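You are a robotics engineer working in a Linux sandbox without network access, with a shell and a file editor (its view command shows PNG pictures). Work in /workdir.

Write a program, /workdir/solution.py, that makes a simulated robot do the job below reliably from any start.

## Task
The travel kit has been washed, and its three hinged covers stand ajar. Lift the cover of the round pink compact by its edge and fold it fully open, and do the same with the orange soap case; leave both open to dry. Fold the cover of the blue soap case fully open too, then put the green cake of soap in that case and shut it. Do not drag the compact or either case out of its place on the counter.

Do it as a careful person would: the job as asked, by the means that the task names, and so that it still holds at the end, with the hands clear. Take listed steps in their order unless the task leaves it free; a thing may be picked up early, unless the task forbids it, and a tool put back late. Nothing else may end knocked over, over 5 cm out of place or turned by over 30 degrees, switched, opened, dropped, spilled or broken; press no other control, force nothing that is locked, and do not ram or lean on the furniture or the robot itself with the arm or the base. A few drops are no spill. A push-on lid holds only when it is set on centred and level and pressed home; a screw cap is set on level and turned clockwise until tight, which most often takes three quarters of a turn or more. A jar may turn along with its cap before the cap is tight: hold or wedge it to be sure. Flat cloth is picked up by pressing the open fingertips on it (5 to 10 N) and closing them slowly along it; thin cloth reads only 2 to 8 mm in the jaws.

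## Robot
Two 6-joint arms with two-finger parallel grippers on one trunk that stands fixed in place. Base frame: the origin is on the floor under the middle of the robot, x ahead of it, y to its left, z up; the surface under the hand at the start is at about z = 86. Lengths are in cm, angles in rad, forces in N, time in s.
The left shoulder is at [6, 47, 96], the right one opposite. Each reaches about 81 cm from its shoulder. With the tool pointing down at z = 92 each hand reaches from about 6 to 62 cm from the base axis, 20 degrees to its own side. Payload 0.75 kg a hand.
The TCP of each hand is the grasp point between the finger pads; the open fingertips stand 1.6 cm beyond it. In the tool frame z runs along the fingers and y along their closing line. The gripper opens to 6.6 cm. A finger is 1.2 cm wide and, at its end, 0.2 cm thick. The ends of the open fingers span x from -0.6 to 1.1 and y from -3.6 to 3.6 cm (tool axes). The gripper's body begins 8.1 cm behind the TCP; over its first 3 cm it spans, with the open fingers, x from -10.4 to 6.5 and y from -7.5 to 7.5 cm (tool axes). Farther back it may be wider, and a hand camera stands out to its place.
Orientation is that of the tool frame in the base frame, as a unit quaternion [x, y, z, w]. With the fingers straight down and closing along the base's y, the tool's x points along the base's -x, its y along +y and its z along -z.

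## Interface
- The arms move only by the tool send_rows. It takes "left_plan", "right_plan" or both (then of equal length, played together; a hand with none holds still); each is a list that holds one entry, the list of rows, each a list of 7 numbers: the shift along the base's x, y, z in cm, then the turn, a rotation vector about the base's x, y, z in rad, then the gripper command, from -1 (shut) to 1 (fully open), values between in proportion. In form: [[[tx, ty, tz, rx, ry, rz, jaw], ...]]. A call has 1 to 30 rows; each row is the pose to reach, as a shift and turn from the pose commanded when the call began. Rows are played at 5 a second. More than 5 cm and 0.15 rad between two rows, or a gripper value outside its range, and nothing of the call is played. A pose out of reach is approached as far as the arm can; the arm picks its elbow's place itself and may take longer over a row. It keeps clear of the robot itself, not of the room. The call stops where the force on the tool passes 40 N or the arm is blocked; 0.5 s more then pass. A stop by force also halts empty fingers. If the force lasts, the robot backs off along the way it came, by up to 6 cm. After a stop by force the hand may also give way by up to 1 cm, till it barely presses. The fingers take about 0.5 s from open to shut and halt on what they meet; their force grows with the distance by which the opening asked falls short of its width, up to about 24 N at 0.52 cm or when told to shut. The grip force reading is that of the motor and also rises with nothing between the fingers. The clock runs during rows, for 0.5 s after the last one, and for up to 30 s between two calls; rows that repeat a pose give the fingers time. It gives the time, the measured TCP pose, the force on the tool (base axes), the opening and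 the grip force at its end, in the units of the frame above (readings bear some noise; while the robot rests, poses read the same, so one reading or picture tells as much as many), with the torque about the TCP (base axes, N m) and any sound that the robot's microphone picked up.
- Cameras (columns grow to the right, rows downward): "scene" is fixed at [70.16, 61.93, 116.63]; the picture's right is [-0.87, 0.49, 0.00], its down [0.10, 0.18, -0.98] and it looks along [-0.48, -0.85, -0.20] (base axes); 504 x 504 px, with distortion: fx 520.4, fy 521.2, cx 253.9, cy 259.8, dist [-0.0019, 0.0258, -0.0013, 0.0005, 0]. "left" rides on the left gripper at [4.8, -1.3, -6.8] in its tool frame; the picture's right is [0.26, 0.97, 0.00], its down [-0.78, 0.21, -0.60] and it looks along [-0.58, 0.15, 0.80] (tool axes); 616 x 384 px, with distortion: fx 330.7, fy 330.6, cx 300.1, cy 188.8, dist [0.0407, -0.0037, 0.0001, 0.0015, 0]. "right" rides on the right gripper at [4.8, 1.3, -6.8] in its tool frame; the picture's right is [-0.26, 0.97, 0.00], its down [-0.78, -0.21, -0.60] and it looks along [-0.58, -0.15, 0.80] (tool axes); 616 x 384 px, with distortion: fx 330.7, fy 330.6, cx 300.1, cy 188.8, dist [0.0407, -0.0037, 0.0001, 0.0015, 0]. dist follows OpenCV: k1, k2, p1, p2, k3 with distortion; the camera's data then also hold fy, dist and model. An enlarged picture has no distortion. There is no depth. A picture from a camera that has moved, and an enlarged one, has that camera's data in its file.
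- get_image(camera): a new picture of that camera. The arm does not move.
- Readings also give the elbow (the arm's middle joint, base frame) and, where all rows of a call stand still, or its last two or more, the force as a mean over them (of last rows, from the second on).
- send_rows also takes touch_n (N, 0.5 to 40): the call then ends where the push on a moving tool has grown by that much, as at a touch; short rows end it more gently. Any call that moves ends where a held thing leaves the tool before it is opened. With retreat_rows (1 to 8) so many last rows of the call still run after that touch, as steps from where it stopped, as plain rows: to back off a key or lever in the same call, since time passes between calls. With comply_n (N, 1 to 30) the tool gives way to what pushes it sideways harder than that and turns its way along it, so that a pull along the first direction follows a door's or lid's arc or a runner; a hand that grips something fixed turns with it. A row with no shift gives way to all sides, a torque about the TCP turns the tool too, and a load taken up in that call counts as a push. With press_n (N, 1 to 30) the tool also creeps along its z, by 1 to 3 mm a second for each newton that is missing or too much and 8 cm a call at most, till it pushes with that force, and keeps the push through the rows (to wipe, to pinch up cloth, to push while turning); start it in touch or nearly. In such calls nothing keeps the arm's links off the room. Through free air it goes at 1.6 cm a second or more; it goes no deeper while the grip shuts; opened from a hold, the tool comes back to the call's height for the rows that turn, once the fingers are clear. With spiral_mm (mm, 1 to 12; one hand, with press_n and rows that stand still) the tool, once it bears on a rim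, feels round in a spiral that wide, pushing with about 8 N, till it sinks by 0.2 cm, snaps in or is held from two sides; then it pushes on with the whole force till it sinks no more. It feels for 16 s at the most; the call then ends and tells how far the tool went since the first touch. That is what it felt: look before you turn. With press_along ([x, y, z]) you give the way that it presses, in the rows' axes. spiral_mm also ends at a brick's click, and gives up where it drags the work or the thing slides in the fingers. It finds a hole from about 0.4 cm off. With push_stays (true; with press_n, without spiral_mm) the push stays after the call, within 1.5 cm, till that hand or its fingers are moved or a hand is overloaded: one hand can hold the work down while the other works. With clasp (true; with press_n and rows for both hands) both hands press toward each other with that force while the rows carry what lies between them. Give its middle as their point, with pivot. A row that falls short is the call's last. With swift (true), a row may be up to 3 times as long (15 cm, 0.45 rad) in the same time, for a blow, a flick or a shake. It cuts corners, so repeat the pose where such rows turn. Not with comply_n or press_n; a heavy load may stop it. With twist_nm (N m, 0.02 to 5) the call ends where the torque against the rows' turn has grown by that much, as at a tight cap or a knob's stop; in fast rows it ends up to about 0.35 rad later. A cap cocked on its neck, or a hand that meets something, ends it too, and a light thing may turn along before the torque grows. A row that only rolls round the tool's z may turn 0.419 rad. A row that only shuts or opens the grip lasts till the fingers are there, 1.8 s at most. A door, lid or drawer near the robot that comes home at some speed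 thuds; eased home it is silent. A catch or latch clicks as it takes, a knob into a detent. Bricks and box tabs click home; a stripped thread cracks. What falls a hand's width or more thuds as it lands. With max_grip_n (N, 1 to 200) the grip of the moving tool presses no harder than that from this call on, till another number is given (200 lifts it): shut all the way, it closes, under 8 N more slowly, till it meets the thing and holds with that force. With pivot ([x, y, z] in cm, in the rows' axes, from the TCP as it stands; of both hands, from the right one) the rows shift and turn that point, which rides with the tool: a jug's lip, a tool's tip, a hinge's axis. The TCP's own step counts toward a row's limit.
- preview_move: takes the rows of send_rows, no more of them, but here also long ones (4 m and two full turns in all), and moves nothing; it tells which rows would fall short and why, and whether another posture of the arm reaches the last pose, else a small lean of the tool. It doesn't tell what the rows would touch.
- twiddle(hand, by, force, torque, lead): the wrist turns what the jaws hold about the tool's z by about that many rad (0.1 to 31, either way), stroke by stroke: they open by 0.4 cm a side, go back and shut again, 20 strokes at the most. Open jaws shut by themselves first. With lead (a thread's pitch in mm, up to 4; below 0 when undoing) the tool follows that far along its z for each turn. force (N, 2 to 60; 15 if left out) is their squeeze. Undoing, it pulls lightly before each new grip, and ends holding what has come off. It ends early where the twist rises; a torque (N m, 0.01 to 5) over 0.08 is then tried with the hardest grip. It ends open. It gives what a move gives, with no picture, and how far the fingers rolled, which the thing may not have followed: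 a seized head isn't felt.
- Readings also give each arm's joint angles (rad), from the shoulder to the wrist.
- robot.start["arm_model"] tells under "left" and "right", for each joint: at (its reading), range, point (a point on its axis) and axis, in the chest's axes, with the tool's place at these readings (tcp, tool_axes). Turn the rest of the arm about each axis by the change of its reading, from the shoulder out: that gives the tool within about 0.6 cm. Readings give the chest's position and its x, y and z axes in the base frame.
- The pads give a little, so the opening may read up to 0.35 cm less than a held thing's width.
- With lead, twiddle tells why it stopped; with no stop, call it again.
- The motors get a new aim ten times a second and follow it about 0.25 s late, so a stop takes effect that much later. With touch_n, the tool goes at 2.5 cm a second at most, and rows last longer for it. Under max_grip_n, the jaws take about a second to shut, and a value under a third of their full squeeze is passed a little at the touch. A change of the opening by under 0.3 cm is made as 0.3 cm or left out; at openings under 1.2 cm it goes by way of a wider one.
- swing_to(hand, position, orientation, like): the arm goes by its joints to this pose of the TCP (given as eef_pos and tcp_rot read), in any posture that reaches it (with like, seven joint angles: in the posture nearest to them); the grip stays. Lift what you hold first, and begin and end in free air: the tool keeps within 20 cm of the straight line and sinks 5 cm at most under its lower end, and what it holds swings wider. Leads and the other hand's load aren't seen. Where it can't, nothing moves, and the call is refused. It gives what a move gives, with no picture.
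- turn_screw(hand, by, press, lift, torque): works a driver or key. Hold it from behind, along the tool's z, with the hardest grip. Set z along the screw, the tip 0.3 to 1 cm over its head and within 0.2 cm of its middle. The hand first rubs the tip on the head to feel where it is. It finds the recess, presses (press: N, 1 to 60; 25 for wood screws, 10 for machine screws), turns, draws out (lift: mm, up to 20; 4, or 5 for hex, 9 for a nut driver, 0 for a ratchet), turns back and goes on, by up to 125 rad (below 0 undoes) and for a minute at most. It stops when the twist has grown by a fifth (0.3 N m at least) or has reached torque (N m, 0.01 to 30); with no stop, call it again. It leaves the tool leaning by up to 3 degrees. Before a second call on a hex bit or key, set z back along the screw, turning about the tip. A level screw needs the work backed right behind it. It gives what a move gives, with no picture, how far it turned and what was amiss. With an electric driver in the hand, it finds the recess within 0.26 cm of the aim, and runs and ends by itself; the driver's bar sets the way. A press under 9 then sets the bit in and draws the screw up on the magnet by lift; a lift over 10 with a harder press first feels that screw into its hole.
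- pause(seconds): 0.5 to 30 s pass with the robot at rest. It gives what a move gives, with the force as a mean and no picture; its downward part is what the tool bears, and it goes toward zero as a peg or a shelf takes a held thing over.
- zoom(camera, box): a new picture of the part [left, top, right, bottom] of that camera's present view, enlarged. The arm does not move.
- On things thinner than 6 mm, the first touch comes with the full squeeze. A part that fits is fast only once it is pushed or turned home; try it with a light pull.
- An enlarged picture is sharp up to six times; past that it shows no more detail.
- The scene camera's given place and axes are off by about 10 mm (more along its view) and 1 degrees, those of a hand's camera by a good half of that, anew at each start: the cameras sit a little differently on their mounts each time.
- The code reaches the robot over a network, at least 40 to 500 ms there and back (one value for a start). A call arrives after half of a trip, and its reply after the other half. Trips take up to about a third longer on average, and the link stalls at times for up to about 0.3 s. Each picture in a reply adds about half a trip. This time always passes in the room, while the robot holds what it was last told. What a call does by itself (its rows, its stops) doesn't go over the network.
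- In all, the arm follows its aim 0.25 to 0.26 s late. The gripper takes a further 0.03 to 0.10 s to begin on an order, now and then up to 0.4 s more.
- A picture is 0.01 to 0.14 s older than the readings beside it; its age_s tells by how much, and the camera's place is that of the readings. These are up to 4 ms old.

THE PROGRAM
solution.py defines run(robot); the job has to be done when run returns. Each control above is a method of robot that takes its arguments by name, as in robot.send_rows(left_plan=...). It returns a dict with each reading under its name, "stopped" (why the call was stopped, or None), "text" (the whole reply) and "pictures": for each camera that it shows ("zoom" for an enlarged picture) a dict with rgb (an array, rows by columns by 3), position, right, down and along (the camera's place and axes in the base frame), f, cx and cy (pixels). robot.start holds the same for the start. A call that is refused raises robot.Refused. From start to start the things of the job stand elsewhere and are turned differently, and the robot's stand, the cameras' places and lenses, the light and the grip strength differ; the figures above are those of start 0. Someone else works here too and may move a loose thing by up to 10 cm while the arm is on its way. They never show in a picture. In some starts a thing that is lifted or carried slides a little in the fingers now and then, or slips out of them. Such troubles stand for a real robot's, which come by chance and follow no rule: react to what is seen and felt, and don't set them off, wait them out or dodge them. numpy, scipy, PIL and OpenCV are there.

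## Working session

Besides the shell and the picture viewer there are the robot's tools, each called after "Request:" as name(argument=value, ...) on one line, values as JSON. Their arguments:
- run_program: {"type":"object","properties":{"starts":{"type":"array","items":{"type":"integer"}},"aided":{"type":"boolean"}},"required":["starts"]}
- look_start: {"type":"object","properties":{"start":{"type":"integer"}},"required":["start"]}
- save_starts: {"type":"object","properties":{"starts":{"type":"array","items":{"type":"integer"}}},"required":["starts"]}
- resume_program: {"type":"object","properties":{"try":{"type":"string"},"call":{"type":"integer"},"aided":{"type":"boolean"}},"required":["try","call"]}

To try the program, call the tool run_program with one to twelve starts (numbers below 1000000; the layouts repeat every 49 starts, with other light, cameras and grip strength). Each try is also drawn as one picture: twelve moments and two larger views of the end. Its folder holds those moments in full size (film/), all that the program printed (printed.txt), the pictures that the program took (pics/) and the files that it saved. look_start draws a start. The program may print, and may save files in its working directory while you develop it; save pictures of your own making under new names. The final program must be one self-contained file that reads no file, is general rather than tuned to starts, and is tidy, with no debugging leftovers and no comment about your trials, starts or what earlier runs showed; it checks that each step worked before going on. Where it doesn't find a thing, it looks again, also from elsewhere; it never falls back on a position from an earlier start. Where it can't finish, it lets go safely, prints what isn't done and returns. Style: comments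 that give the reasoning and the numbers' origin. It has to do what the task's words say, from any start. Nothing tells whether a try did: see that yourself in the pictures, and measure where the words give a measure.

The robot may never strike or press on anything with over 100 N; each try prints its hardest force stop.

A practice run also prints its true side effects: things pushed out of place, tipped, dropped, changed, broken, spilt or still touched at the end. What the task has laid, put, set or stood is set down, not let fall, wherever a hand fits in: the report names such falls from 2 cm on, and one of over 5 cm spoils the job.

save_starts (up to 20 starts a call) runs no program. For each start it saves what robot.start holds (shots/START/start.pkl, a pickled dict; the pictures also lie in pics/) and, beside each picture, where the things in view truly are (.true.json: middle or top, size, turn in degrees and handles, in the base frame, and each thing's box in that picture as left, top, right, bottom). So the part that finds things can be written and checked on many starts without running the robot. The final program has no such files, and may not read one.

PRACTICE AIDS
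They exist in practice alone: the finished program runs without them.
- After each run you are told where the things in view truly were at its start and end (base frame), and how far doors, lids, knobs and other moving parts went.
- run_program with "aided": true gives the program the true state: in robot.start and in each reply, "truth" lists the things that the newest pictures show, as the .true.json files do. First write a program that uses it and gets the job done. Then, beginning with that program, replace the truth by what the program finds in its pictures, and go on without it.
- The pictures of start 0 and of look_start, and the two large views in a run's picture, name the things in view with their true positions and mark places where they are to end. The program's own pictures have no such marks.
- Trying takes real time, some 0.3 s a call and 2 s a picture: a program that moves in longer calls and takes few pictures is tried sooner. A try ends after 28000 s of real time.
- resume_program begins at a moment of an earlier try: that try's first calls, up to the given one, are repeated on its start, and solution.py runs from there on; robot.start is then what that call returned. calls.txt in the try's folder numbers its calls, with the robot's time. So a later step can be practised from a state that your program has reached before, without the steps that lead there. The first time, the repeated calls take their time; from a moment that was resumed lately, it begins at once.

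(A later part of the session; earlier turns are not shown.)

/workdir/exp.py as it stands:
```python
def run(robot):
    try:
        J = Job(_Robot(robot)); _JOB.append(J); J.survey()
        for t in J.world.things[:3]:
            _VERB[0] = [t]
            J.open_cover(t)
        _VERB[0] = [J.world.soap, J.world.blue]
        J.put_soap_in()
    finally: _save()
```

```bash
cd /workdir; ls; wc -l src/*.py; cat build.sh; cat src/10_base.py src/20_things.py
```

```text
ba.py
ba2.py
build.sh
calib_fing.py
calib_shape.py
clutter.py
col.py
dev.py
exp.py
exp_full.py
fing.pkl
fing.py
geo.py
kin.py
lay.py
layouts.pkl
lib0.py
meas.pkl
mont.py
pics
plot.py
reach.py
runs
search.py
search2.py
search3.py
shape.pkl
shots
solution.py
src
start0
summ.py
tfam.py
tfind.py
tfind2.py
tforce.py
tlag.py
top.py
tplan.py
tsoap.py
tstroke.py
twhy.py
v
vis0.py
  152 src/10_base.py
  125 src/20_things.py
  245 src/30_vision.py
  178 src/40_world.py
  191 src/50_arm.py
  121 src/60_open.py
  131 src/62_soap.py
  117 src/70_job.py
 1260 total
#!/bin/bash
# ./build.sh exp [run call] : core + hooks + exp.py (+ state of that run at that call); ./build.sh dev : core + hooks ; ./build.sh : final
cd /workdir
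case "$1" in
exp) cat src/*.py dev.py exp.py > solution.py
  [ -n "$2" ] && python3 -c "
import pickle,base64;print('_CALL=$3;_STATE=%r'%base64.b64encode(pickle.load(open('runs/$2/snap.pkl','rb'))[$3]))" >> solution.py;;
dev) cat src/*.py dev.py devrun.py > solution.py;;
*) cat src/*.py > solution.py;;
esac
python3 -m py_compile solution.py && rm -rf __pycache__
import re
from copy import copy
from functools import cache
from itertools import product
from typing import NamedTuple

import cv2
import numpy as np
from scipy.ndimage import map_coordinates
from scipy.spatial.transform import Rotation

DEG = np.pi / 180
UP = np.array([0.0, 0.0, 1.0])
COUNTER = 86.0  # height of the counter, from the robot's description
SIDES = {"left": -1, "right": 1}


class GiveUp(Exception):
    """A step cannot be done."""


def turn(vector):
    return cv2.Rodrigues(np.asarray(vector, float))[0]


def turn_vector(matrix):
    return Rotation.from_matrix(matrix).as_rotvec()


def about_y(angle):
    c, s = np.cos(angle), np.sin(angle)
    return np.array([[c, 0, s], [0, 1, 0], [-s, 0, c]])


def about_z(angle):
    c, s = np.cos(angle), np.sin(angle)
    return np.array([[c, -s, 0], [s, c, 0], [0, 0, 1]])


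def unit(vector):
    return vector / np.linalg.norm(vector)


def axes(first, second):
    """A right-handed frame along `first`, its second axis as near to `second` as can be."""
    first = unit(first)
    second = unit(second - first * (second @ first))
    return np.c_[first, second, np.cross(first, second)]


def wrap(angle):
    return (angle + np.pi) % (2 * np.pi) - np.pi


def shortfall(value, wanted):
    """A planning cost: 0 where a margin is as large as wanted, 1 where there is none."""
    return max(0.0, 1 - value / wanted) ** 2


# ---------------------------------------------------------------- arm and hand geometry
# Link lengths and joint ranges are those of robot.start["arm_model"]; the upper arm has a
# 6 cm crank at the elbow. Joints: waist, shoulder, elbow, forearm roll, wrist pitch, tool roll.

UPPER_ARM, FOREARM, WRIST_TO_TCP, CRANK = 30.594, 30.0, 19.97, np.arctan2(6, 30)
# The ranges are narrowed so that the arm is never quite stretched and the wrist never straight:
# the robot's own solver then has one posture to choose from.
JOINT_LOW = np.array([-2.9, -1.7, CRANK + 0.22, -2.95, 0.22, -2.95])
JOINT_HIGH = np.array([2.9, 1.17, 2.95, 2.95, 2.12, 2.95])


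def shoulder(side):
    return np.array([6.0, -47.0 * SIDES[side], 96.0])


def forward(side, q):
    """Place and axes of the TCP at these joint angles."""
    s = SIDES[side]
    waist = about_z(s * q[0])
    forearm = waist @ about_y(q[1] + q[2])
    tool = forearm @ about_z(s * q[3]) @ about_y(q[4]) @ about_z(s * q[5])
    elbow = shoulder(side) + UPPER_ARM * (waist @ about_y(q[1] + CRANK))[:, 2]
    return elbow + FOREARM * forearm[:, 2] + WRIST_TO_TCP * tool[:, 2], tool


def inverse(side, place, tool):
    """Joint angles for a TCP pose, elbow up. Out of reach, the elbow comes out below its range."""
    s = SIDES[side]
    wrist = place - WRIST_TO_TCP * tool[:, 2] - shoulder(side)
    heading = np.arctan2(wrist[1], wrist[0])
    cosine = (wrist @ wrist - UPPER_ARM ** 2 - FOREARM ** 2) / (2 * UPPER_ARM * FOREARM)
    bend = np.arccos(np.clip(cosine, -1, 1))
    lean = (np.arctan2(np.hypot(*wrist[:2]), wrist[2])
            - np.arctan2(FOREARM * np.sin(bend), UPPER_ARM + FOREARM * np.cos(bend)))
    m = (about_z(heading) @ about_y(lean + bend)).T @ tool
    return np.array([s * heading, lean - CRANK, bend + CRANK, s * np.arctan2(m[1, 2], m[0, 2]),
                     np.arccos(np.clip(m[2, 2], -1, 1)), s * np.arctan2(m[2, 1], -m[2, 0])])


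def joint_margin(q):
    """How far (rad) these postures stay inside the joint ranges; below 0 they are unusable."""
    return min(np.min(q - JOINT_LOW), np.min(JOINT_HIGH - q))


def posture_cost(q):
    """The planning cost of these postures. A nearly stretched arm reads its joints' friction as
    30 to 40 N, which can set off the force stop, so a bend of about 1 rad is wanted."""
    margin = joint_margin(q)
    return shortfall(margin, 0.25) + 2 * shortfall(np.min(q[..., 2]) - JOINT_LOW[2], 0.75) if margin > 0 else np.inf


FULL_GAP, TIP = 6.6, 1.6  # widest opening; fingertips beyond the TCP


def finger_section(back):
    """A finger's cross-section `back` cm behind its tip, as measured in pictures of the hand:
    its two edges along the tool's x, and its inner and outer face beyond half the opening."""
    return (np.minimum(0.69 + 0.28 * back, 2.95), -np.minimum(0.3 + 0.36 * back, 2.8),
            0.02 + 0.095 * np.minimum(back, 4.6), np.minimum(0.15 + 0.47 * back, 2.65))


def finger_points(backs, across):
    high, low, inner, outer = finger_section(backs)
    return np.vstack([np.c_[low + (high - low) * share, face, TIP - backs]
                      for share in np.linspace(0, 1, across) for face in (inner, outer)])


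def block_points(x0, x1, half_y, back0, back1):
    spans = ((x0, x1), (-half_y, half_y), (TIP - back1, TIP - back0))
    grid = np.meshgrid(*[np.linspace(a, b, int((b - a) / 2) + 2) for a, b in spans])
    return np.stack(grid, -1).reshape(-1, 3)


FINGER = finger_points(np.r_[np.arange(0, 5, 0.35), 5.5:9.5:1.0], 3)
# Behind the fingers: their rail, the motor and wrist, and a camera housing to either side.
HAND_BODY = np.vstack([block_points(-2, 2, 7.5, 9.4, 12), block_points(-3.7, 3.2, 3.5, 12, 23),
                       block_points(2, 6.5, 2.8, 9.4, 11.8), block_points(-11, -3.7, 2.3, 11.2, 15)])


def both_fingers(points, gap):
    one = points + [0, gap / 2, 0]
    return [one, one * [1, -1, 1]]


def hand_points(gap):
    return np.vstack([*both_fingers(FINGER, gap), HAND_BODY])


def camera_mount(side):
    """The hand camera's nominal place and axes (right, down, along) in the tool frame."""
    s = SIDES[side]
    return (np.array([4.753, 1.263 * s, -6.82]),
            axes(np.array([-0.2561 * s, 0.9666, 0.0]), np.array([-0.7755, -0.2055 * s, -0.597])))


# ---------------------------------------------------------------- the things
# A thing's frame has its origin under its middle on the counter, x toward the hinge (across the
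# soap) and y along the hinge (along the soap). Sizes are measured from outlines in pictures.

def ring(half_x, half_y, radius, z):
    """A rectangle with round corners at height z."""
    angle = np.repeat(np.arange(4), 6) * np.pi / 2 + np.tile(np.linspace(0, np.pi / 2, 6), 4)
    corner = np.repeat([[1, 1], [-1, 1], [-1, -1], [1, -1]], 6, 0) * [half_x - radius, half_y - radius]
    return np.c_[corner + radius * np.c_[np.cos(angle), np.sin(angle)], np.full(24, z)]


def slab(half_x, half_y, radius, z0, z1, lower_edge=0.0, upper_edge=0.0):
    """Corner points of a rounded block; its lower and upper edges are rounded by the given radii."""
    rings = []
    for edge, z, inward in ((lower_edge, z0, 1), (upper_edge, z1, -1)):
        for angle in (0, np.pi / 4, np.pi / 2) if edge else (0,):
            inset = edge * (1 - np.sin(angle))
            rings.append(ring(half_x - inset, half_y - inset, max(radius - inset, 0.01),
                              z + inward * edge * (1 - np.cos(angle))))
    return np.vstack(rings)


def disc(radius, z0, z1):
    angle = np.arange(32) * np.pi / 16
    return np.vstack([np.c_[radius * np.cos(angle), radius * np.sin(angle), np.full(32, z)] for z in (z0, z1)])


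def pillow():
    angle = np.arange(24) * np.pi / 12
    circle = np.c_[np.cos(angle), np.sin(angle)]
    outline = np.sign(circle) * np.abs(circle) ** (2 / 2.8) * [2.63, 4.0]
    levels = ((0.63, 0.15), (1, 0.85), (1, 1.9), (0.68, 2.45), (0.2, 2.62))
    return np.vstack([np.c_[outline * scale, np.full(24, z)] for scale, z in levels])


def box_distance(points, middle, half):
    beyond = np.abs(points - middle) - half
    return np.linalg.norm(np.maximum(beyond, 0), axis=-1) + np.minimum(beyond.max(-1), 0)


def slab_distance(points, middle, half, radius):
    """Signed distance from a block whose upright edges are rounded."""
    offset = points - middle
    aside = box_distance(offset[:, :2], 0, np.array(half[:2]) - radius)
    return box_distance(np.c_[np.maximum(aside, 0), offset[:, 2]], 0, (radius, half[2]))


class Case:
    """A soap case: an open box of 6.8 x 10 x 3.2 with 0.2 walls, and a cover with a tab."""
    hinge, full_open = np.array([3.4, 0, 3.3]), 130 * DEG
    base = slab(3.4, 5, 1.23, 0.13, 3.12, lower_edge=0.48)
    cover = [slab(3.4, 5, 1.21, 0, 1.12, 0.52, 0.52) - [3.35, 0, 0], slab(0.5, 1.21, 0.1, 0.12, 0.4) - [6.85, 0, 0]]

    @staticmethod
    def base_distance(points):
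        return np.maximum(slab_distance(points, (0, 0, 1.6), (3.4, 5, 1.6), 1.2),
                          -slab_distance(points, (0, 0, 5.3), (3.2, 4.8, 5), 1.0))

    @staticmethod
    def cover_distance(points):
        return np.minimum(slab_distance(points, (-3.4, 0, 0.55), (3.4, 5, 0.55), 1.2),
                          box_distance(points, (-7.0, 0, 0.27), (0.45, 1.2, 0.2)))


class Compact:
    """The compact: two discs of 7 cm across."""
    hinge, full_open = np.array([3.5, 0, 1.1]), 125 * DEG
    base = disc(3.5, 0.13, 1.0)
    cover = [disc(3.45, 0, 0.56) - [3.45, 0, 0]]

    @staticmethod
    def base_distance(points):
        return slab_distance(points, (0, 0, 0.5), (3.5, 3.5, 0.5), 3.5)

    @staticmethod
    def cover_distance(points):
        return slab_distance(points, (-3.5, 0, 0.3), (3.5, 3.5, 0.3), 3.5)


class Soap:
    """The cake of soap: a pillow of 5.2 x 8 x 2.6."""
    hinge, full_open = np.zeros(3), 0.0
    base, cover = pillow(), []

    @staticmethod
    def base_distance(points):
        return box_distance(points, (0, 0, 1.3), (1.8, 3.2, 0.5)) - 0.8


def from_cover(shape, points, angle):
    """Signed distance of points in a thing's frame from its cover at this angle."""
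    return shape.cover_distance((points - shape.hinge) @ about_y(angle))


class Thing:
    """A thing of the job. Its pose is (x, y, heading of its frame, angle of its cover)."""

    def __init__(self, name, shape, hue, hue_width, saturation):
        self.name, self.shape = name, shape
        self.hue, self.hue_width, self.saturation = hue, hue_width, saturation
        self.pose = None

    def frame(self, pose=None):
        x, y, heading, _ = self.pose if pose is None else pose
        return np.array([x, y, COUNTER]), about_z(heading)

    def solids(self, angle):
        """The convex parts in the thing's frame, the base first."""
        return [self.shape.base] + [part @ about_y(angle).T + self.shape.hinge for part in self.shape.cover]

    def placed(self, poses):
        """Tool poses (place, axes, ...) in the thing's frame, taken to the base frame."""
        origin, heading = self.frame()
        return [(origin + heading @ place, heading @ tool, *rest) for place, tool, *rest in poses]

    def distance(self, points):
        """Signed distance of points in the base frame from the thing."""
        origin, heading = self.frame()
        local = (points - origin) @ heading
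        distance = self.shape.base_distance(local)
        if self.shape.cover:
            distance = np.minimum(distance, from_cover(self.shape, local, self.pose[3]))
        return distance
```

```bash
cd /workdir; cat src/30_vision.py
```

```text
# ---------------------------------------------------------------- pictures
# Things are measured by fitting their outline to the edge of their colour.

def inside(polygon, pixels, margin):
    """Which pixels lie in a convex polygon (in cv2.convexHull's order) or within a margin of it."""
    edge = np.roll(polygon, -1, 0) - polygon
    normal = np.c_[edge[:, 1], -edge[:, 0]] / (np.linalg.norm(edge, axis=1)[:, None] + 1e-9)
    return (pixels @ normal.T - (polygon * normal).sum(1)).max(1) < margin


def along_normals(image, pixels, normals, steps):
    where = pixels[:, None] + steps[None, :, None] * normals[:, None]
    return map_coordinates(image, [where[..., 1], where[..., 0]], order=1, mode="nearest")


def box_sums(profiles, width):
    """Means of the `width` samples up to, and of those after, each sample of the profiles' middle."""
    total = np.cumsum(profiles, 1)
    return ((total[:, width:-width] - total[:, :-2 * width]) / width,
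            (total[:, 2 * width:] - total[:, width:-width]) / width)


def peak(values, index):
    """Offset of the peaks at `index` in each row, from a parabola through their neighbours."""
    rows, index = np.arange(len(values)), np.clip(index, 1, values.shape[1] - 2)
    before, top, after = values[rows, index - 1], values[rows, index], values[rows, index + 1]
    return np.clip(0.5 * (before - after) / np.minimum(before - 2 * top + after, -1e-6), -1, 1)


def robust_step(slopes, offsets, scale, information, start):
    """The change of the parameters that best moves an outline by `offsets` pixels, under a prior
    centred on zero. Offsets far over `scale` count little. Also gives the outline's information."""
    step = np.zeros(len(start))
    for _ in range(6):
        # Neighbouring samples err alike, so each counts as if it were four times as uncertain.
        weights = 1 / (1 + ((offsets - slopes @ step) / scale) ** 2) / (2 * scale) ** 2
        gained = slopes.T @ (slopes * weights[:, None])
        step = np.linalg.solve(gained + information, slopes.T @ (weights * offsets) - information @ start)
    return step, gained


class View:
    """A picture of a hand camera. `place` and `axes` are set to the best known camera pose."""

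    def __init__(self, picture, side, gap):
        self.side, self.gap = side, gap
        self.focal = np.array([picture["f"], picture.get("fy", picture["f"])])
        self.centre = np.array([picture["cx"], picture["cy"]])
        self.distortion = picture.get("dist", np.zeros(5))
        place, mount = camera_mount(side)
        tool = axes(np.array(picture["right"]), np.array(picture["down"])) @ mount.T
        self.joints = inverse(side, np.array(picture["position"]) - tool @ place, tool)
        self.place, self.axes = place, mount

        # The counter is grey, so the nearly grey pixels give the colour cast.
        image = cv2.GaussianBlur(picture["rgb"].astype(np.float32), (0, 0), 0.7)
        some = image[::4, ::4].reshape(-1, 3)
        top = some.max(1)
        grey = some[(top > 50) & (top < 235) & (top - some.min(1) < 0.3 * top)]
        if len(grey) > 100:
            image /= np.median(grey / grey.mean(1, keepdims=True), axis=0).astype(np.float32)
        self.channels = red, green, blue = cv2.split(image)
        a, b = red - (green + blue) / 2, 0.866 * (green - blue)
        self.value = image.max(2)
        self.hue = np.degrees(np.arctan2(b, a))
        self.saturation = np.hypot(a, b) / (self.value + 12)  # the 12 keeps dark noise colourless
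        self.free = np.ones(self.value.shape, np.uint8)
        self.colours = {}

    def colour(self, thing):
        """How strongly each pixel has the thing's colour."""
        if thing not in self.colours:
            off = np.abs((self.hue - thing.hue + 180) % 360 - 180)
            self.colours[thing] = self.saturation * np.clip((thing.hue_width + 12 - off) / 12, 0, 1)
        return self.colours[thing]

    def pixels(self, points):
        local = (points - self.place) @ self.axes
        flat = local[:, :2] / np.maximum(local[:, 2:], 0.3)
        r2 = np.minimum((flat ** 2).sum(1, keepdims=True), 2.5)
        k1, k2, p1, p2, _ = self.distortion
        skew = 2 * flat[:, :1] * flat[:, 1:] * [p1, p2] + (r2 + 2 * flat ** 2) * [p2, p1]
        return (flat * (1 + k1 * r2 + k2 * r2 ** 2) + skew) * self.focal + self.centre

    def ground(self, pixel, height):
        """The point at this height that a pixel shows, or None above the horizon."""
        ray = self.axes @ np.r_[(pixel - self.centre) / self.focal, 1]
        return self.place + ray * (height - self.place[2]) / ray[2] if ray[2] < -0.15 else None

    def hull(self, solid):
        return cv2.convexHull(self.pixels(solid).astype(np.float32))[:, 0]

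    def hide(self, solids):
        """Mark what lies behind these convex solids as unseen."""
        for solid in solids:
            polygon = np.round(self.hull(solid)).astype(np.int32)
            cv2.fillConvexPoly(self.free, polygon, 0)
            cv2.polylines(self.free, [polygon], True, 0, 9)

    def sees(self, pixels):
        size = np.array(self.free.shape[::-1])
        column, row = np.clip(np.round(pixels), 0, size - 1).astype(int).T
        return ((pixels > 4) & (pixels < size - 5)).all(1) & (self.free[row, column] > 0)

    def outline(self, solids):
        """Points every 4 pixels on the joint outline of convex solids, with outward normals in
        the picture and the number of their solid."""
        corners = [self.pixels(solid) for solid in solids]
        hulls = [cv2.convexHull(c.astype(np.float32), returnPoints=False)[:, 0] for c in corners]
        found = []
        for k, (solid, corner, first) in enumerate(zip(solids, corners, hulls)):
            second = np.roll(first, -1)
            edge = corner[second] - corner[first]
            length = np.linalg.norm(edge, axis=1) + 1e-9
            run = np.r_[0, np.cumsum(length)]
            at = np.linspace(0, run[-1], int(np.clip(run[-1] / 4, 4, 500)), endpoint=False) + 1e-6
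            i = np.searchsorted(run, at) - 1
            share = ((at - run[i]) / length[i])[:, None]
            points = solid[first[i]] * (1 - share) + solid[second[i]] * share
            keep = np.ones(len(at), bool)
            for other in set(range(len(solids))) - {k}:
                keep &= ~inside(corners[other][hulls[other]], self.pixels(points), 2.5)
            found.append(np.c_[points, edge[i, 1] / length[i], -edge[i, 0] / length[i], np.full(len(at), k)][keep])
        found = np.vstack(found)
        return found[:, :3], found[:, 3:5], found[:, 5]

    def slopes(self, points, normals, motions):
        """Pixels that outline points move along their normals, for a unit of each motion."""
        now = self.pixels(points)
        return np.array([((self.pixels(points + 1e-4 * m) - now) * normals).sum(1) / 1e-4 for m in motions]).T

    def colour_edges(self, thing, pixels, normals, reach):
        """Where along the normals the thing's colour ends, and whether it does so at all."""
        steps = np.arange(-reach - 3, reach + 3.1, 0.5)
        inner, outer = box_sums(along_normals(self.colour(thing), pixels, normals, steps), 5)
        drop = (inner - outer) / (inner + 0.15) * (inner > thing.saturation) * (outer < 0.7 * inner)
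        drop *= 1 - 0.3 * (steps[5:-5] / (reach + 1)) ** 2  # of two edges, rather the nearer
        # Hue is blurred more than brightness: the steepest change nearby is the exact edge.
        rgb = np.stack([along_normals(channel, pixels, normals, steps) for channel in self.channels], -1)
        steep = np.linalg.norm(np.gradient(rgb, axis=1), axis=2)
        best = (steep * (np.abs(np.arange(len(steps)) - drop.argmax(1)[:, None] - 5.5) <= 3)).argmax(1)
        return steps[best] + 0.5 * peak(steep, best), drop.max(1) > 0.2


def rigid_motions(points, origin):
    return [*np.eye(3), *[np.cross(axis, points - origin) for axis in np.eye(3)]]


class Fit:
    """A thing's outline fitted to a view. `change` is how the thing appears moved from the frame
    (origin, heading) and cover angle that were expected: shift, turn vector, cover angle."""

    def __init__(self, view, thing, origin, heading, angle, spread, reaches=(14, 10, 7, 4, 3, 3)):
        self.change, self.gained, self.quality, self.seen = np.zeros(7), np.zeros((7, 7)), 0.0, 0.0
        prior = np.linalg.inv(spread)
        for reach in reaches:
            place, frame = origin + self.change[:3], turn(self.change[3:6]) @ heading
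            self.solids = [solid @ frame.T + place for solid in thing.solids(angle + self.change[6])]
            points, normals, part = view.outline(self.solids)
            pixels = view.pixels(points)
            visible = view.sees(pixels)
            if visible.sum() < 20:
                self.quality = 0.0
                return
            points, normals, part, pixels = points[visible], normals[visible], part[visible], pixels[visible]
            offsets, found = view.colour_edges(thing, pixels, normals, reach)
            swing = np.cross(frame[:, 1], points - place - frame @ thing.shape.hinge) * (part > 0)[:, None]
            slopes = view.slopes(points, normals, rigid_motions(points, place) + [swing])
            step, self.gained = robust_step(slopes[found], offsets[found], reach / 5, prior, self.change)
            self.change += step
            # Quality: the share of the visible outline that lies on an edge, to about a pixel.
            self.quality = np.mean(found * np.exp(-0.5 * ((offsets - slopes @ step) / 1.0) ** 2))
            self.seen = visible.mean()


def guess_poses(view, thing, angles):
    """Likely poses of a thing in a view: for each patch of its colour, those headings and cover
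    angles whose outline has that colour just inside it and not just outside."""
    mask = ((view.colour(thing) > thing.saturation) & (view.free > 0)).astype(np.uint8)
    _, _, stats, _ = cv2.connectedComponentsWithStats(cv2.morphologyEx(mask, cv2.MORPH_CLOSE, np.ones((5, 5))))
    guesses = []
    for left, top, width, height, area in sorted(stats[1:].tolist(), key=lambda s: -s[4])[:5]:
        middle = np.array([left + width / 2, top + height / 2])
        spot = view.ground(middle, COUNTER + 2.5)
        if spot is None:
            continue
        per_cm = view.focal[0] / max((spot - view.place) @ view.axes[:, 2], 5)
        if not 8 < area / per_cm ** 2 < 220:  # cm2: from the compact's rim to an open case
            continue
        # A window of 24 cm round the patch, at 4 pixels a cm.
        scale = 4 / per_cm
        warp = np.c_[np.eye(2) * scale, 48 - middle * scale]
        window = cv2.warpAffine(cv2.GaussianBlur(mask.astype(np.float32), (0, 0), 0.4 / scale), warp, (96, 96))
        ranked = []
        for heading in np.arange(0, 360 if thing.shape.cover else 180, 15) * DEG:
            for angle in angles:
                hulls = [view.hull(solid @ about_z(heading).T + [*spot[:2], COUNTER]) * scale
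                         for solid in thing.solids(angle)[:2]]
                corner = (np.vstack(hulls).min(0) + np.vstack(hulls).max(0)) / 2 - 36
                shape = np.zeros((72, 72), np.float32)
                for hull in hulls:
                    cv2.fillConvexPoly(shape, np.round((hull - corner) * 8).astype(np.int32), 1, shift=3)
                band = shape - cv2.blur(shape, (7, 7))
                _, match, _, at = cv2.minMaxLoc(cv2.matchTemplate(window, band, cv2.TM_CCORR))
                shift = (np.array(at) - warp[:, 2] - corner) / scale
                moved = view.ground(middle + shift, COUNTER + 2.5)
                if moved is not None:
                    ranked.append((match / np.linalg.norm(band), np.r_[moved[:2], heading, angle]))
        chosen = []
        for _, pose in sorted(ranked, key=lambda r: -r[0]):
            if len(chosen) < 5 and all(np.abs(wrap(pose[2:] - other[2:])).max() > 25 * DEG for other in chosen):
                chosen.append(pose)
        guesses += chosen
    return guesses


# The last 4 cm of a finger as the hand camera sees it: tip and back corners in the tool frame.
FINGER_END = np.array([[x, y, z] for z, xs, ys in ((1.6, (0.69, -0.3), (0.02, 0.17)), (-2.4, (1.5, -1.72), (0.4, 1.9)))
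                       for x in xs for y in ys])


def fit_fingers(view, spread):
    """The camera's error on its mount (shift, turn vector), from the dark fingers' outline.
    Also gives its information and the share of the outline that fits."""
    light = np.clip(view.value / np.median(view.value[:200, 230:390]), 0, 0.8)
    place, mount = camera_mount(view.side)
    error, prior = np.zeros(6), np.linalg.inv(spread)
    for reach in (50, 40, 25, 15, 8, 5, 3, 3):
        view.place, view.axes = place + error[:3], turn(error[3:]) @ mount
        points, normals, _ = view.outline(both_fingers(FINGER_END, view.gap))
        keep = (points[:, 2] > -1.3) & view.sees(view.pixels(points))
        if keep.sum() < 20:
            return error, None, 0.0
        points, normals = points[keep], normals[keep]
        width = int(max(3, 0.6 * reach))
        steps = np.arange(-reach - width / 2, reach + width / 2 + 0.1, 0.5)
        inner, outer = box_sums(along_normals(light, view.pixels(points), normals, steps), width)
        best, found = (outer - inner).argmax(1), (outer - inner).max(1) > 0.06
        offsets = steps[best + width] + 0.25 + 0.5 * peak(outer - inner, best)
        slopes = -view.slopes(points, normals, rigid_motions(points, view.place))
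        step, gained = robust_step(slopes[found], offsets[found], reach / 5, prior, error)
        error += step
    return error, gained, np.mean(found & (np.abs(offsets) < 1))
```

```bash
cd /workdir; cat src/40_world.py src/50_arm.py
```

```text
# ---------------------------------------------------------------- what is known
# The hands are not where their readings say. One Kalman filter therefore estimates, from all
# pictures, the things' poses together with each arm's errors: six joint offsets, the shift (3)
# and tilt (2) of its foot, and the shift (3) and turn (3) of its camera on the mount.

ARM_SPREAD = np.r_[np.array([0.8, 1, 1, 2.5, 2.5, 2.5]) * DEG, [0.4] * 3, [0.5 * DEG] * 2, [0.6] * 3, [0.5 * DEG] * 3]
# What that model leaves unexplained in one picture: shift, turn, cover angle.
VIEW_NOISE = np.diag(np.r_[[0.08] * 3, [0.4 * DEG] * 3, 0.7 * DEG] ** 2)
NEW_SPREAD = np.array([2.0, 2.0, 15 * DEG, 15 * DEG])  # of a pose that was only guessed
POSE_PARTS = [0, 1, 5, 6]  # where a pose's four numbers stand among those of a Fit
GOOD_FIT = 0.55  # right fits reach 0.6 to 0.95

# The counter is bare round the kit and in front of it. Clutter begins this far behind and beside
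# the kit's outer things, and is this tall: a jug and cups on the right, spools on the left.
TALL_CLUTTER = 14.5
CLUTTER = [("compact", (3.5, -18), TALL_CLUTTER), ("compact", (16, -5.5), 6), ("orange", (5, 18), 6)]
# A row of machines stands along the wall. Their low feet begin 6 cm before it, and a lever rises
# from HEADROOM to overhang the counter by 12.5 cm.
BACK_ROW, HEADROOM = 73.0, 24.0
TRUNK_RADIUS = 6.0


class World:
    def __init__(self):
        # Hue (degrees), its width and the least saturation, from pictures under many lights.
        self.compact = Thing("the pink compact", Compact, 338, 22, 0.10)
        self.orange = Thing("the orange case", Case, 27, 16, 0.20)
        self.blue = Thing("the blue case", Case, 221, 16, 0.20)
        self.soap = Thing("the soap", Soap, 135, 12, 0.12)
        self.things = [self.compact, self.orange, self.blue, self.soap]
        self.state = np.zeros(50)
        self.spread = np.diag(np.r_[ARM_SPREAD, ARM_SPREAD, np.tile(NEW_SPREAD, 4)] ** 2)
        self.slot = {"left": slice(0, 17), "right": slice(17, 34)}
        self.slot.update({thing: slice(34 + 4 * k, 38 + 4 * k) for k, thing in enumerate(self.things)})

    def tool_pose(self, side, q, errors=None):
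        """The true pose of the TCP at these joint readings."""
        errors = self.state[self.slot[side]] if errors is None else errors
        place, tool = forward(side, q + errors[:6])
        tilt = turn([*errors[9:11], 0])
        return tilt @ (place - shoulder(side)) + shoulder(side) + errors[6:9], tilt @ tool

    def joints(self, side, place, tool):
        """The joint readings at which the TCP truly has this pose."""
        errors = self.state[self.slot[side]]
        tilt = turn([*errors[9:11], 0])
        place = (place - shoulder(side) - errors[6:9]) @ tilt + shoulder(side)
        return inverse(side, place, tilt.T @ tool) - errors[:6]

    def clearance(self, points, but=()):
        """The least distance of these points from the things (but those named) and from the parts
        of the counter that hold clutter. Glass and dark levers do not show well in pictures, so
        the hand stays out of those parts altogether."""
        x, height = points[:, 0], points[:, 2] - COUNTER
        if any(thing.pose is None for thing in self.things):
            return height.min() - TALL_CLUTTER
        distances = [thing.distance(points) for thing in self.things if thing not in but]
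        for neighbour, (back, aside), tall in CLUTTER:
            corner = getattr(self, neighbour).pose[:2] + [back, aside]
            middle = (corner[0] + 50, corner[1] + np.sign(aside) * 50, COUNTER)
            distances.append(slab_distance(points, middle, (50, 50, tall), 5))
        distances += [np.maximum(BACK_ROW - 6 - x, height - 4.5), BACK_ROW - x,
                      np.maximum(BACK_ROW - 12.5 - x, (HEADROOM - height - 0.55 * (x - BACK_ROW)) * 0.88),
                      np.hypot(x, points[:, 1]) - TRUNK_RADIUS]
        return min(distance.min() for distance in distances)

    def room(self, place, tool, opening, but=()):
        """The hand's clearance at a pose, counting that of its body over the counter."""
        points = hand_points(opening) @ tool.T + place
        return min(self.clearance(points, but), points[-len(HAND_BODY):, 2].min() - COUNTER - 0.5)

    def camera_pose(self, side, q, errors=None):
        errors = self.state[self.slot[side]] if errors is None else errors
        place, tool = self.tool_pose(side, q, errors)
        offset, mount = camera_mount(side)
        return place + tool @ (offset + errors[11:14]), tool @ turn(errors[14:]) @ mount

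    def set_camera(self, view):
        """Give a view its best known camera pose, and mask its fingers."""
        view.place, view.axes = self.camera_pose(view.side, view.joints)
        place, tool = self.tool_pose(view.side, view.joints)
        view.free[:] = 1
        view.hide([finger @ tool.T + place for finger in both_fingers(finger_points(np.array([0, 6.0]), 2), view.gap)])

    def update(self, effect, noise, change, gained):
        """Take in a fit that had `effect @ spread @ effect.T + noise` as its prior."""
        prior = np.linalg.inv(effect @ self.spread @ effect.T + noise)
        gain = self.spread @ effect.T @ prior
        self.state += gain @ change
        self.spread -= gain @ (np.linalg.inv(prior) - np.linalg.inv(prior + gained)) @ gain.T
        for thing in self.things:
            if thing.pose is not None:
                thing.pose = self.state[self.slot[thing]].copy()

    def learn_mount(self, view):
        """Calibrate a camera on its fingers, before any thing was measured with it."""
        effect = np.eye(len(self.state))[self.slot[view.side]][11:]
        noise = np.diag(np.r_[[0.05] * 3, [0.2 * DEG] * 3] ** 2)
        error, gained, quality = fit_fingers(view, effect @ self.spread @ effect.T + noise)
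        if quality > 0.7:
            self.update(effect, noise, error - effect @ self.state, gained)
        return quality > 0.7

    def reset(self, thing, pose, spread=NEW_SPREAD):
        """Forget all about a thing but this rough pose."""
        slot = self.slot[thing]
        thing.pose = self.state[slot] = np.array(pose, float)
        self.spread[slot, :] = self.spread[:, slot] = 0
        self.spread[slot, slot] = np.diag(spread ** 2)

    def arm_effect(self, view, origin):
        """How each of the arm's errors makes a thing at `origin` appear shifted and turned."""
        effect = np.zeros((7, len(self.state)))
        slot = self.slot[view.side]
        for k, nudge in enumerate(np.eye(17) * 1e-4):
            place, frame = self.camera_pose(view.side, view.joints, self.state[slot] + nudge)
            back = view.axes @ frame.T
            effect[:6, slot.start + k] = np.r_[back @ (origin - place) + view.place - origin, turn_vector(back)] / 1e-4
        return effect

    def track(self, view, thing):
        """Refine a thing's pose if the view shows it where it was believed to be."""
        origin, heading = thing.frame()
        effect = self.arm_effect(view, origin)
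        effect[POSE_PARTS, self.slot[thing]] = np.eye(4)
        spread = effect @ self.spread @ effect.T + VIEW_NOISE
        fit = Fit(view, thing, origin, heading, thing.pose[3], spread)
        # 30 is far out for a chi-square of seven numbers: the thing has moved, or this is not it.
        if fit.quality < GOOD_FIT or fit.seen < 0.5 or fit.change @ np.linalg.solve(spread, fit.change) > 30:
            return None
        self.update(effect, VIEW_NOISE, fit.change, fit.gained)
        self.set_camera(view)
        return fit

    def fit_free(self, view, thing, pose, spread):
        """Fit a thing near a supposed pose without learning from it. Gives the fit and the pose."""
        origin, heading = thing.frame(pose)
        effect = self.arm_effect(view, origin)
        own = np.zeros((7, 4))
        own[POSE_PARTS, range(4)] = spread
        whole = effect @ self.spread @ effect.T + VIEW_NOISE + own @ own.T
        fit = Fit(view, thing, origin, heading, pose[3], whole)
        scaled = np.linalg.solve(whole, fit.change)
        if fit.change @ scaled > 30:
            fit.quality = 0.0
        return fit, pose + spread * (own.T @ scaled)

    def candidates(self, view, thing):
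        """Fits of a thing anywhere in a view, with their poses."""
        angles = np.arange(0, thing.shape.full_open + 0.1, 16 * DEG)
        found = [self.fit_free(view, thing, pose, NEW_SPREAD) for pose in guess_poses(view, thing, angles)]
        return [(fit, pose) for fit, pose in found if fit.seen > 0.5]

    def find(self, views, thing):
        """Search views for a thing. Each candidate is tried in all of them, since one view alone
        can mistake which way a cover faces, or take clutter of a like colour for the thing."""
        for view in views:
            self.set_camera(view)
        found = sorted((c for view in views for c in self.candidates(view, thing)), key=lambda c: -c[0].quality)
        tried = []
        for fit, pose in found:
            if fit.quality < GOOD_FIT or len(tried) == 8:
                break
            if any(np.all(np.abs(np.r_[pose[:2] - other[:2], wrap(pose[2:] - other[2:])]) < NEW_SPREAD)
                   for _, other in tried):
                continue
            fits = [self.fit_free(view, thing, pose, NEW_SPREAD / 2)[0] for view in views]
            tried.append((sum(f.seen ** 2 * (f.quality - 0.5) for f in fits if f.seen > 0.5), pose))
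        if not tried or max(score for score, _ in tried) <= 0:
            return False
        self.reset(thing, max(tried, key=lambda t: t[0])[1])
        tracked = False
        for view in views:
            self.set_camera(view)
            tracked |= self.track(view, thing) is not None
        return tracked


# ---------------------------------------------------------------- moving an arm

SAFE_ROOM = 3.0  # clearance wanted on the way; the hand's place is known to about half a centimetre
STRETCHED = CRANK + 0.9  # an elbow angle under which friction alone can read as 40 N


class Blocked(Exception):
    """A move was stopped before its end."""


def joint_lag(q):
    """Where friction and weight leave each joint (rad off its command) after it has moved
    backward (first row) and forward (second row). Fitted to readings; it grows with the lever (cm)."""
    forearm = FOREARM * np.sin(q[1] + q[2])
    hand = forward("right", np.r_[0, q[1:]])[1][0, 2]
    reach, lever = UPPER_ARM * np.sin(q[1] + CRANK) + forearm + 4 * hand, forearm + 6 * hand
    return np.array([[0.15, 0.056 * reach, 0.03 * lever - 0.1, 0.1, 0.11 + 0.29 * hand, 0.1],
                     [-0.2, 0.008 * reach, 0.012 * lever - 0.48, -0.1, -0.14, -0.2]]) * DEG


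def between(postures, step=0.1):
    """Postures at most `step` rad apart along the way through these."""
    return np.vstack([np.linspace(a, b, int(np.abs(b - a).max() / step) + 2)[1:]
                      for a, b in zip(postures, postures[1:])])


class Arm:
    """Moves one arm along paths of joint readings, commanding ahead by each joint's lag."""

    def __init__(self, robot, world, side):
        self.robot, self.world, self.side = robot, world, side
        self.read(robot.start)
        self.opening = FULL_GAP  # as commanded
        self.command = self.aim = self.q
        self.forwards = np.zeros(6, int)  # the way that each joint last moved
        self.extra_lag = np.zeros((2, 6))
        self.in_step = False  # whether self.command is what the robot holds
        # High in front of the own shoulder, out of the other arm's way.
        self.parked = inverse(side, shoulder(side) + [22, 0, 19], about_y(np.pi))

    def read(self, reply):
        self.reply = reply
        self.q = np.delete(reply[self.side + "_joint angles"], 2)  # the third reading is a dummy
        self.gap = reply[self.side + "_finger_gap"]

    def pose(self, q=None):
        return self.world.tool_pose(self.side, self.q if q is None else q)

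    def joints(self, place, tool):
        return self.world.joints(self.side, place, tool)

    def room(self, postures, opening=FULL_GAP, but=()):
        return min(self.world.room(*self.pose(q), opening, but) for q in postures)

    def send(self, steps, **options):
        """Play (joint command, opening) steps. The robot takes rows relative to its last command."""
        for _ in range(40):
            commands = [self.command] + [q for q, _ in steps]
            steps = [(q, opening) for last, (goal, opening) in zip(commands, steps)
                     for q in np.linspace(last, goal, self.rows_between(last, goal, 4.5) + 1)[1:]]
            place, tool = forward(self.side, self.command)
            rows = []
            for q, opening in steps[:18]:  # 18 rows turn the tool by well under half a turn
                to_place, to_tool = forward(self.side, q)
                rows.append([*(to_place - place), *turn_vector(to_tool @ tool.T), 2 * opening / FULL_GAP - 1])
            self.read(self.robot.send_rows(**{self.side + "_plan": [np.array(rows).tolist()]}, **options))
            stop = self.reply["stopped"]
            row = re.search(r"row (\d+).*passed its limit", stop or "")
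            if not stop:
                (self.command, self.opening), steps = steps[len(rows) - 1], steps[len(rows):]
            elif row and self.q[2] < STRETCHED and np.linalg.norm(self.pose()[0] - self.pose(steps[int(row[1]) - 1][0])[0]) < 9:
                # Only friction: the robot now holds the measured pose, and the move goes on from there.
                self.command, steps = self.q, steps[int(row[1]) - 1:]
            else:
                break
            if not steps:
                return
        self.command = self.aim = self.q
        self.in_step = False
        raise Blocked(stop)

    def rows_between(self, q0, q1, pace):
        """Rows needed at `pace` cm a row; a row may turn the tool by 0.15 rad at most."""
        place0, tool0 = forward(self.side, q0)
        place1, tool1 = forward(self.side, q0 + (q1 - q0) / 100)
        return max(1, int(np.ceil(max(100 * np.linalg.norm(place1 - place0) / pace, np.abs(q1 - q0).max() / 0.15,
                                      100 * np.linalg.norm(turn_vector(tool1 @ tool0.T)) / 0.11))))

    def follow(self, path, pace=3.0, hold=1, touching=False, openings=None, **options):
        """Go through these postures. If openings are given, the fingers take each before its move."""
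        steps, opening = [(self.command, self.opening)], self.opening
        for k, goal in enumerate(path):
            if openings:
                opening = openings[k]
                steps.append((steps[-1][0], opening))
            count = max(self.rows_between(self.aim, goal, pace), self.rows_between(goal, self.aim, pace))
            self.forwards = np.where(np.abs(goal - self.aim) > 0.03 * DEG, goal > self.aim, self.forwards).astype(int)
            steps += [(aim - (joint_lag(aim) + self.extra_lag)[self.forwards, range(6)], opening)
                      for aim in np.linspace(self.aim, goal, count + 1)[1:]]
            self.aim = goal
        self.send(steps[1:] + steps[-1:] * hold, **options)
        if not touching:  # each move ends about 1 mm off by chance, so the lag is learnt slowly
            self.extra_lag[self.forwards, range(6)] += 0.15 * np.clip(self.q - self.aim, -0.4 * DEG, 0.4 * DEG)

    def line(self, place, tool, pace=1.5, **options):
        """Move the TCP straight to a pose."""
        start, start_tool = self.pose(self.aim)
        swing = turn_vector(tool @ start_tool.T)
        count = int(max(np.linalg.norm(place - start) / 1.5, np.linalg.norm(swing) / 0.1)) + 1
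        path = [self.joints(start + share * (place - start), turn(share * swing) @ start_tool)
                for share in np.arange(1, count + 1) / count]
        if joint_margin(np.array(path)) < -0.12:
            raise Blocked("a straight move leaves the arm's reach")
        self.follow(path, pace=pace, **options)

    def settle(self, tolerance=0.25):
        """Correct what is left between the aim and the readings."""
        goal = self.aim
        for _ in range(2):
            if np.linalg.norm(forward(self.side, self.q)[0] - forward(self.side, goal)[0]) < tolerance:
                break
            self.aim = self.q
            self.follow([goal])

    def set_opening(self, opening, rows=3, **options):
        self.send([(self.command, opening)] * rows, **options)

    def get_in_step(self):
        """Only a swing gives the robot an absolute command; a short one upward is harmless."""
        q = np.clip(self.q - [0, 0.05, 0, 0, 0, 0], JOINT_LOW - 0.1, JOINT_HIGH + 0.05)
        place, tool = forward(self.side, q)
        self.read(self.robot.swing_to(hand=self.side, position=place.tolist(), like=np.insert(q, 2, 0).tolist(),
                                      orientation=Rotation.from_matrix(tool).as_quat().tolist()))
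        self.command, self.aim, self.in_step = q, self.q, not self.reply["stopped"]

    def travel(self, goal):
        """Go to a posture, with the shoulder and elbow drawn in on the way as far as room demands."""
        if not self.in_step:
            self.get_in_step()
        wanted = min(SAFE_ROOM, self.room([self.aim, goal], self.opening) - 0.2)
        routes = []
        for share, lift in ((0, 0), (0.3, 0), (0.3, 0.2), (0.6, 0), (0.6, 0.3), (1, 0), (1, 0.3)):
            corners = [q + (share * (self.parked - q) - [0, lift, 0, 0, 0, 0]) * [0, 1, 1, 0, 0, 0] for q in (self.aim, goal)]
            routes.append((self.room(between([self.aim, *corners, goal]), self.opening), corners if share else []))
            if routes[-1][0] >= wanted:
                break
        corners = max(routes, key=lambda route: route[0])[1]
        self.follow(between([self.aim, *corners, goal], 0.6), hold=2)

    def look(self):
        picture = self.robot.get_image(camera=self.side)["pictures"][self.side]
        view = View(picture, self.side, FULL_GAP if self.opening == FULL_GAP else self.gap)
        self.world.set_camera(view)
        return view

    def viewpoint(self, target, distance, tool, up=0.08):
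        """The posture for seeing `target` between the open fingers, `up` rad over the picture's middle."""
        offset, mount = camera_mount(self.side)
        return self.joints(target - tool @ (offset + distance * unit(mount @ [0, -up, 1])), tool)

    def look_down_on(self, target, distance, swing=0.0):
        """Take a picture of a spot from above, from the shoulder's side turned by `swing`."""
        heading = np.arctan2(*(target - shoulder(self.side))[1::-1]) + swing
        for lean in np.array([-8, 0, 8, 16, 24, 32]) * DEG:
            q = self.viewpoint(target, distance, about_z(heading) @ about_y(np.pi - lean))
            if joint_margin(q) > 0 and self.room([q]) > 1:
                self.travel(q)
                return self.look()
        return None

    def lookout(self, thing, near):
        """A posture for a close picture of a thing that differs little from the posture `near`,
        so that the arm errs alike in both, and from which the way there is free. With its cost."""
        tool = self.pose(near)[1]
        upright = np.cross(tool[:, 2], -UP)
        there = min(self.room([near], 0.0), SAFE_ROOM)
        found = [(np.inf, None)]
        for steeper, distance in ((0, 21), (0.4, 21), (0, 25), (0.4, 25), (0.8, 23), (-0.3, 23), (0.4, 30), (0.8, 30)):
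            q = self.viewpoint(thing.frame()[0] + 3.5 * UP, distance, turn(steeper * upright) @ tool, up=0.17)
            if joint_margin(q) > 0 and np.abs(q - near).max() < 1.5:
                room = min(self.room([q]), self.room(between([q, near], 0.15), 0.0))
                if room > min(there, 1) - 0.3:
                    found.append((shortfall(room + SAFE_ROOM - there, SAFE_ROOM) + 0.02 * len(found), q))
                if room > there - 0.2:
                    break
        return min(found, key=lambda f: f[0])

    def park(self):
        self.travel(self.parked)
```

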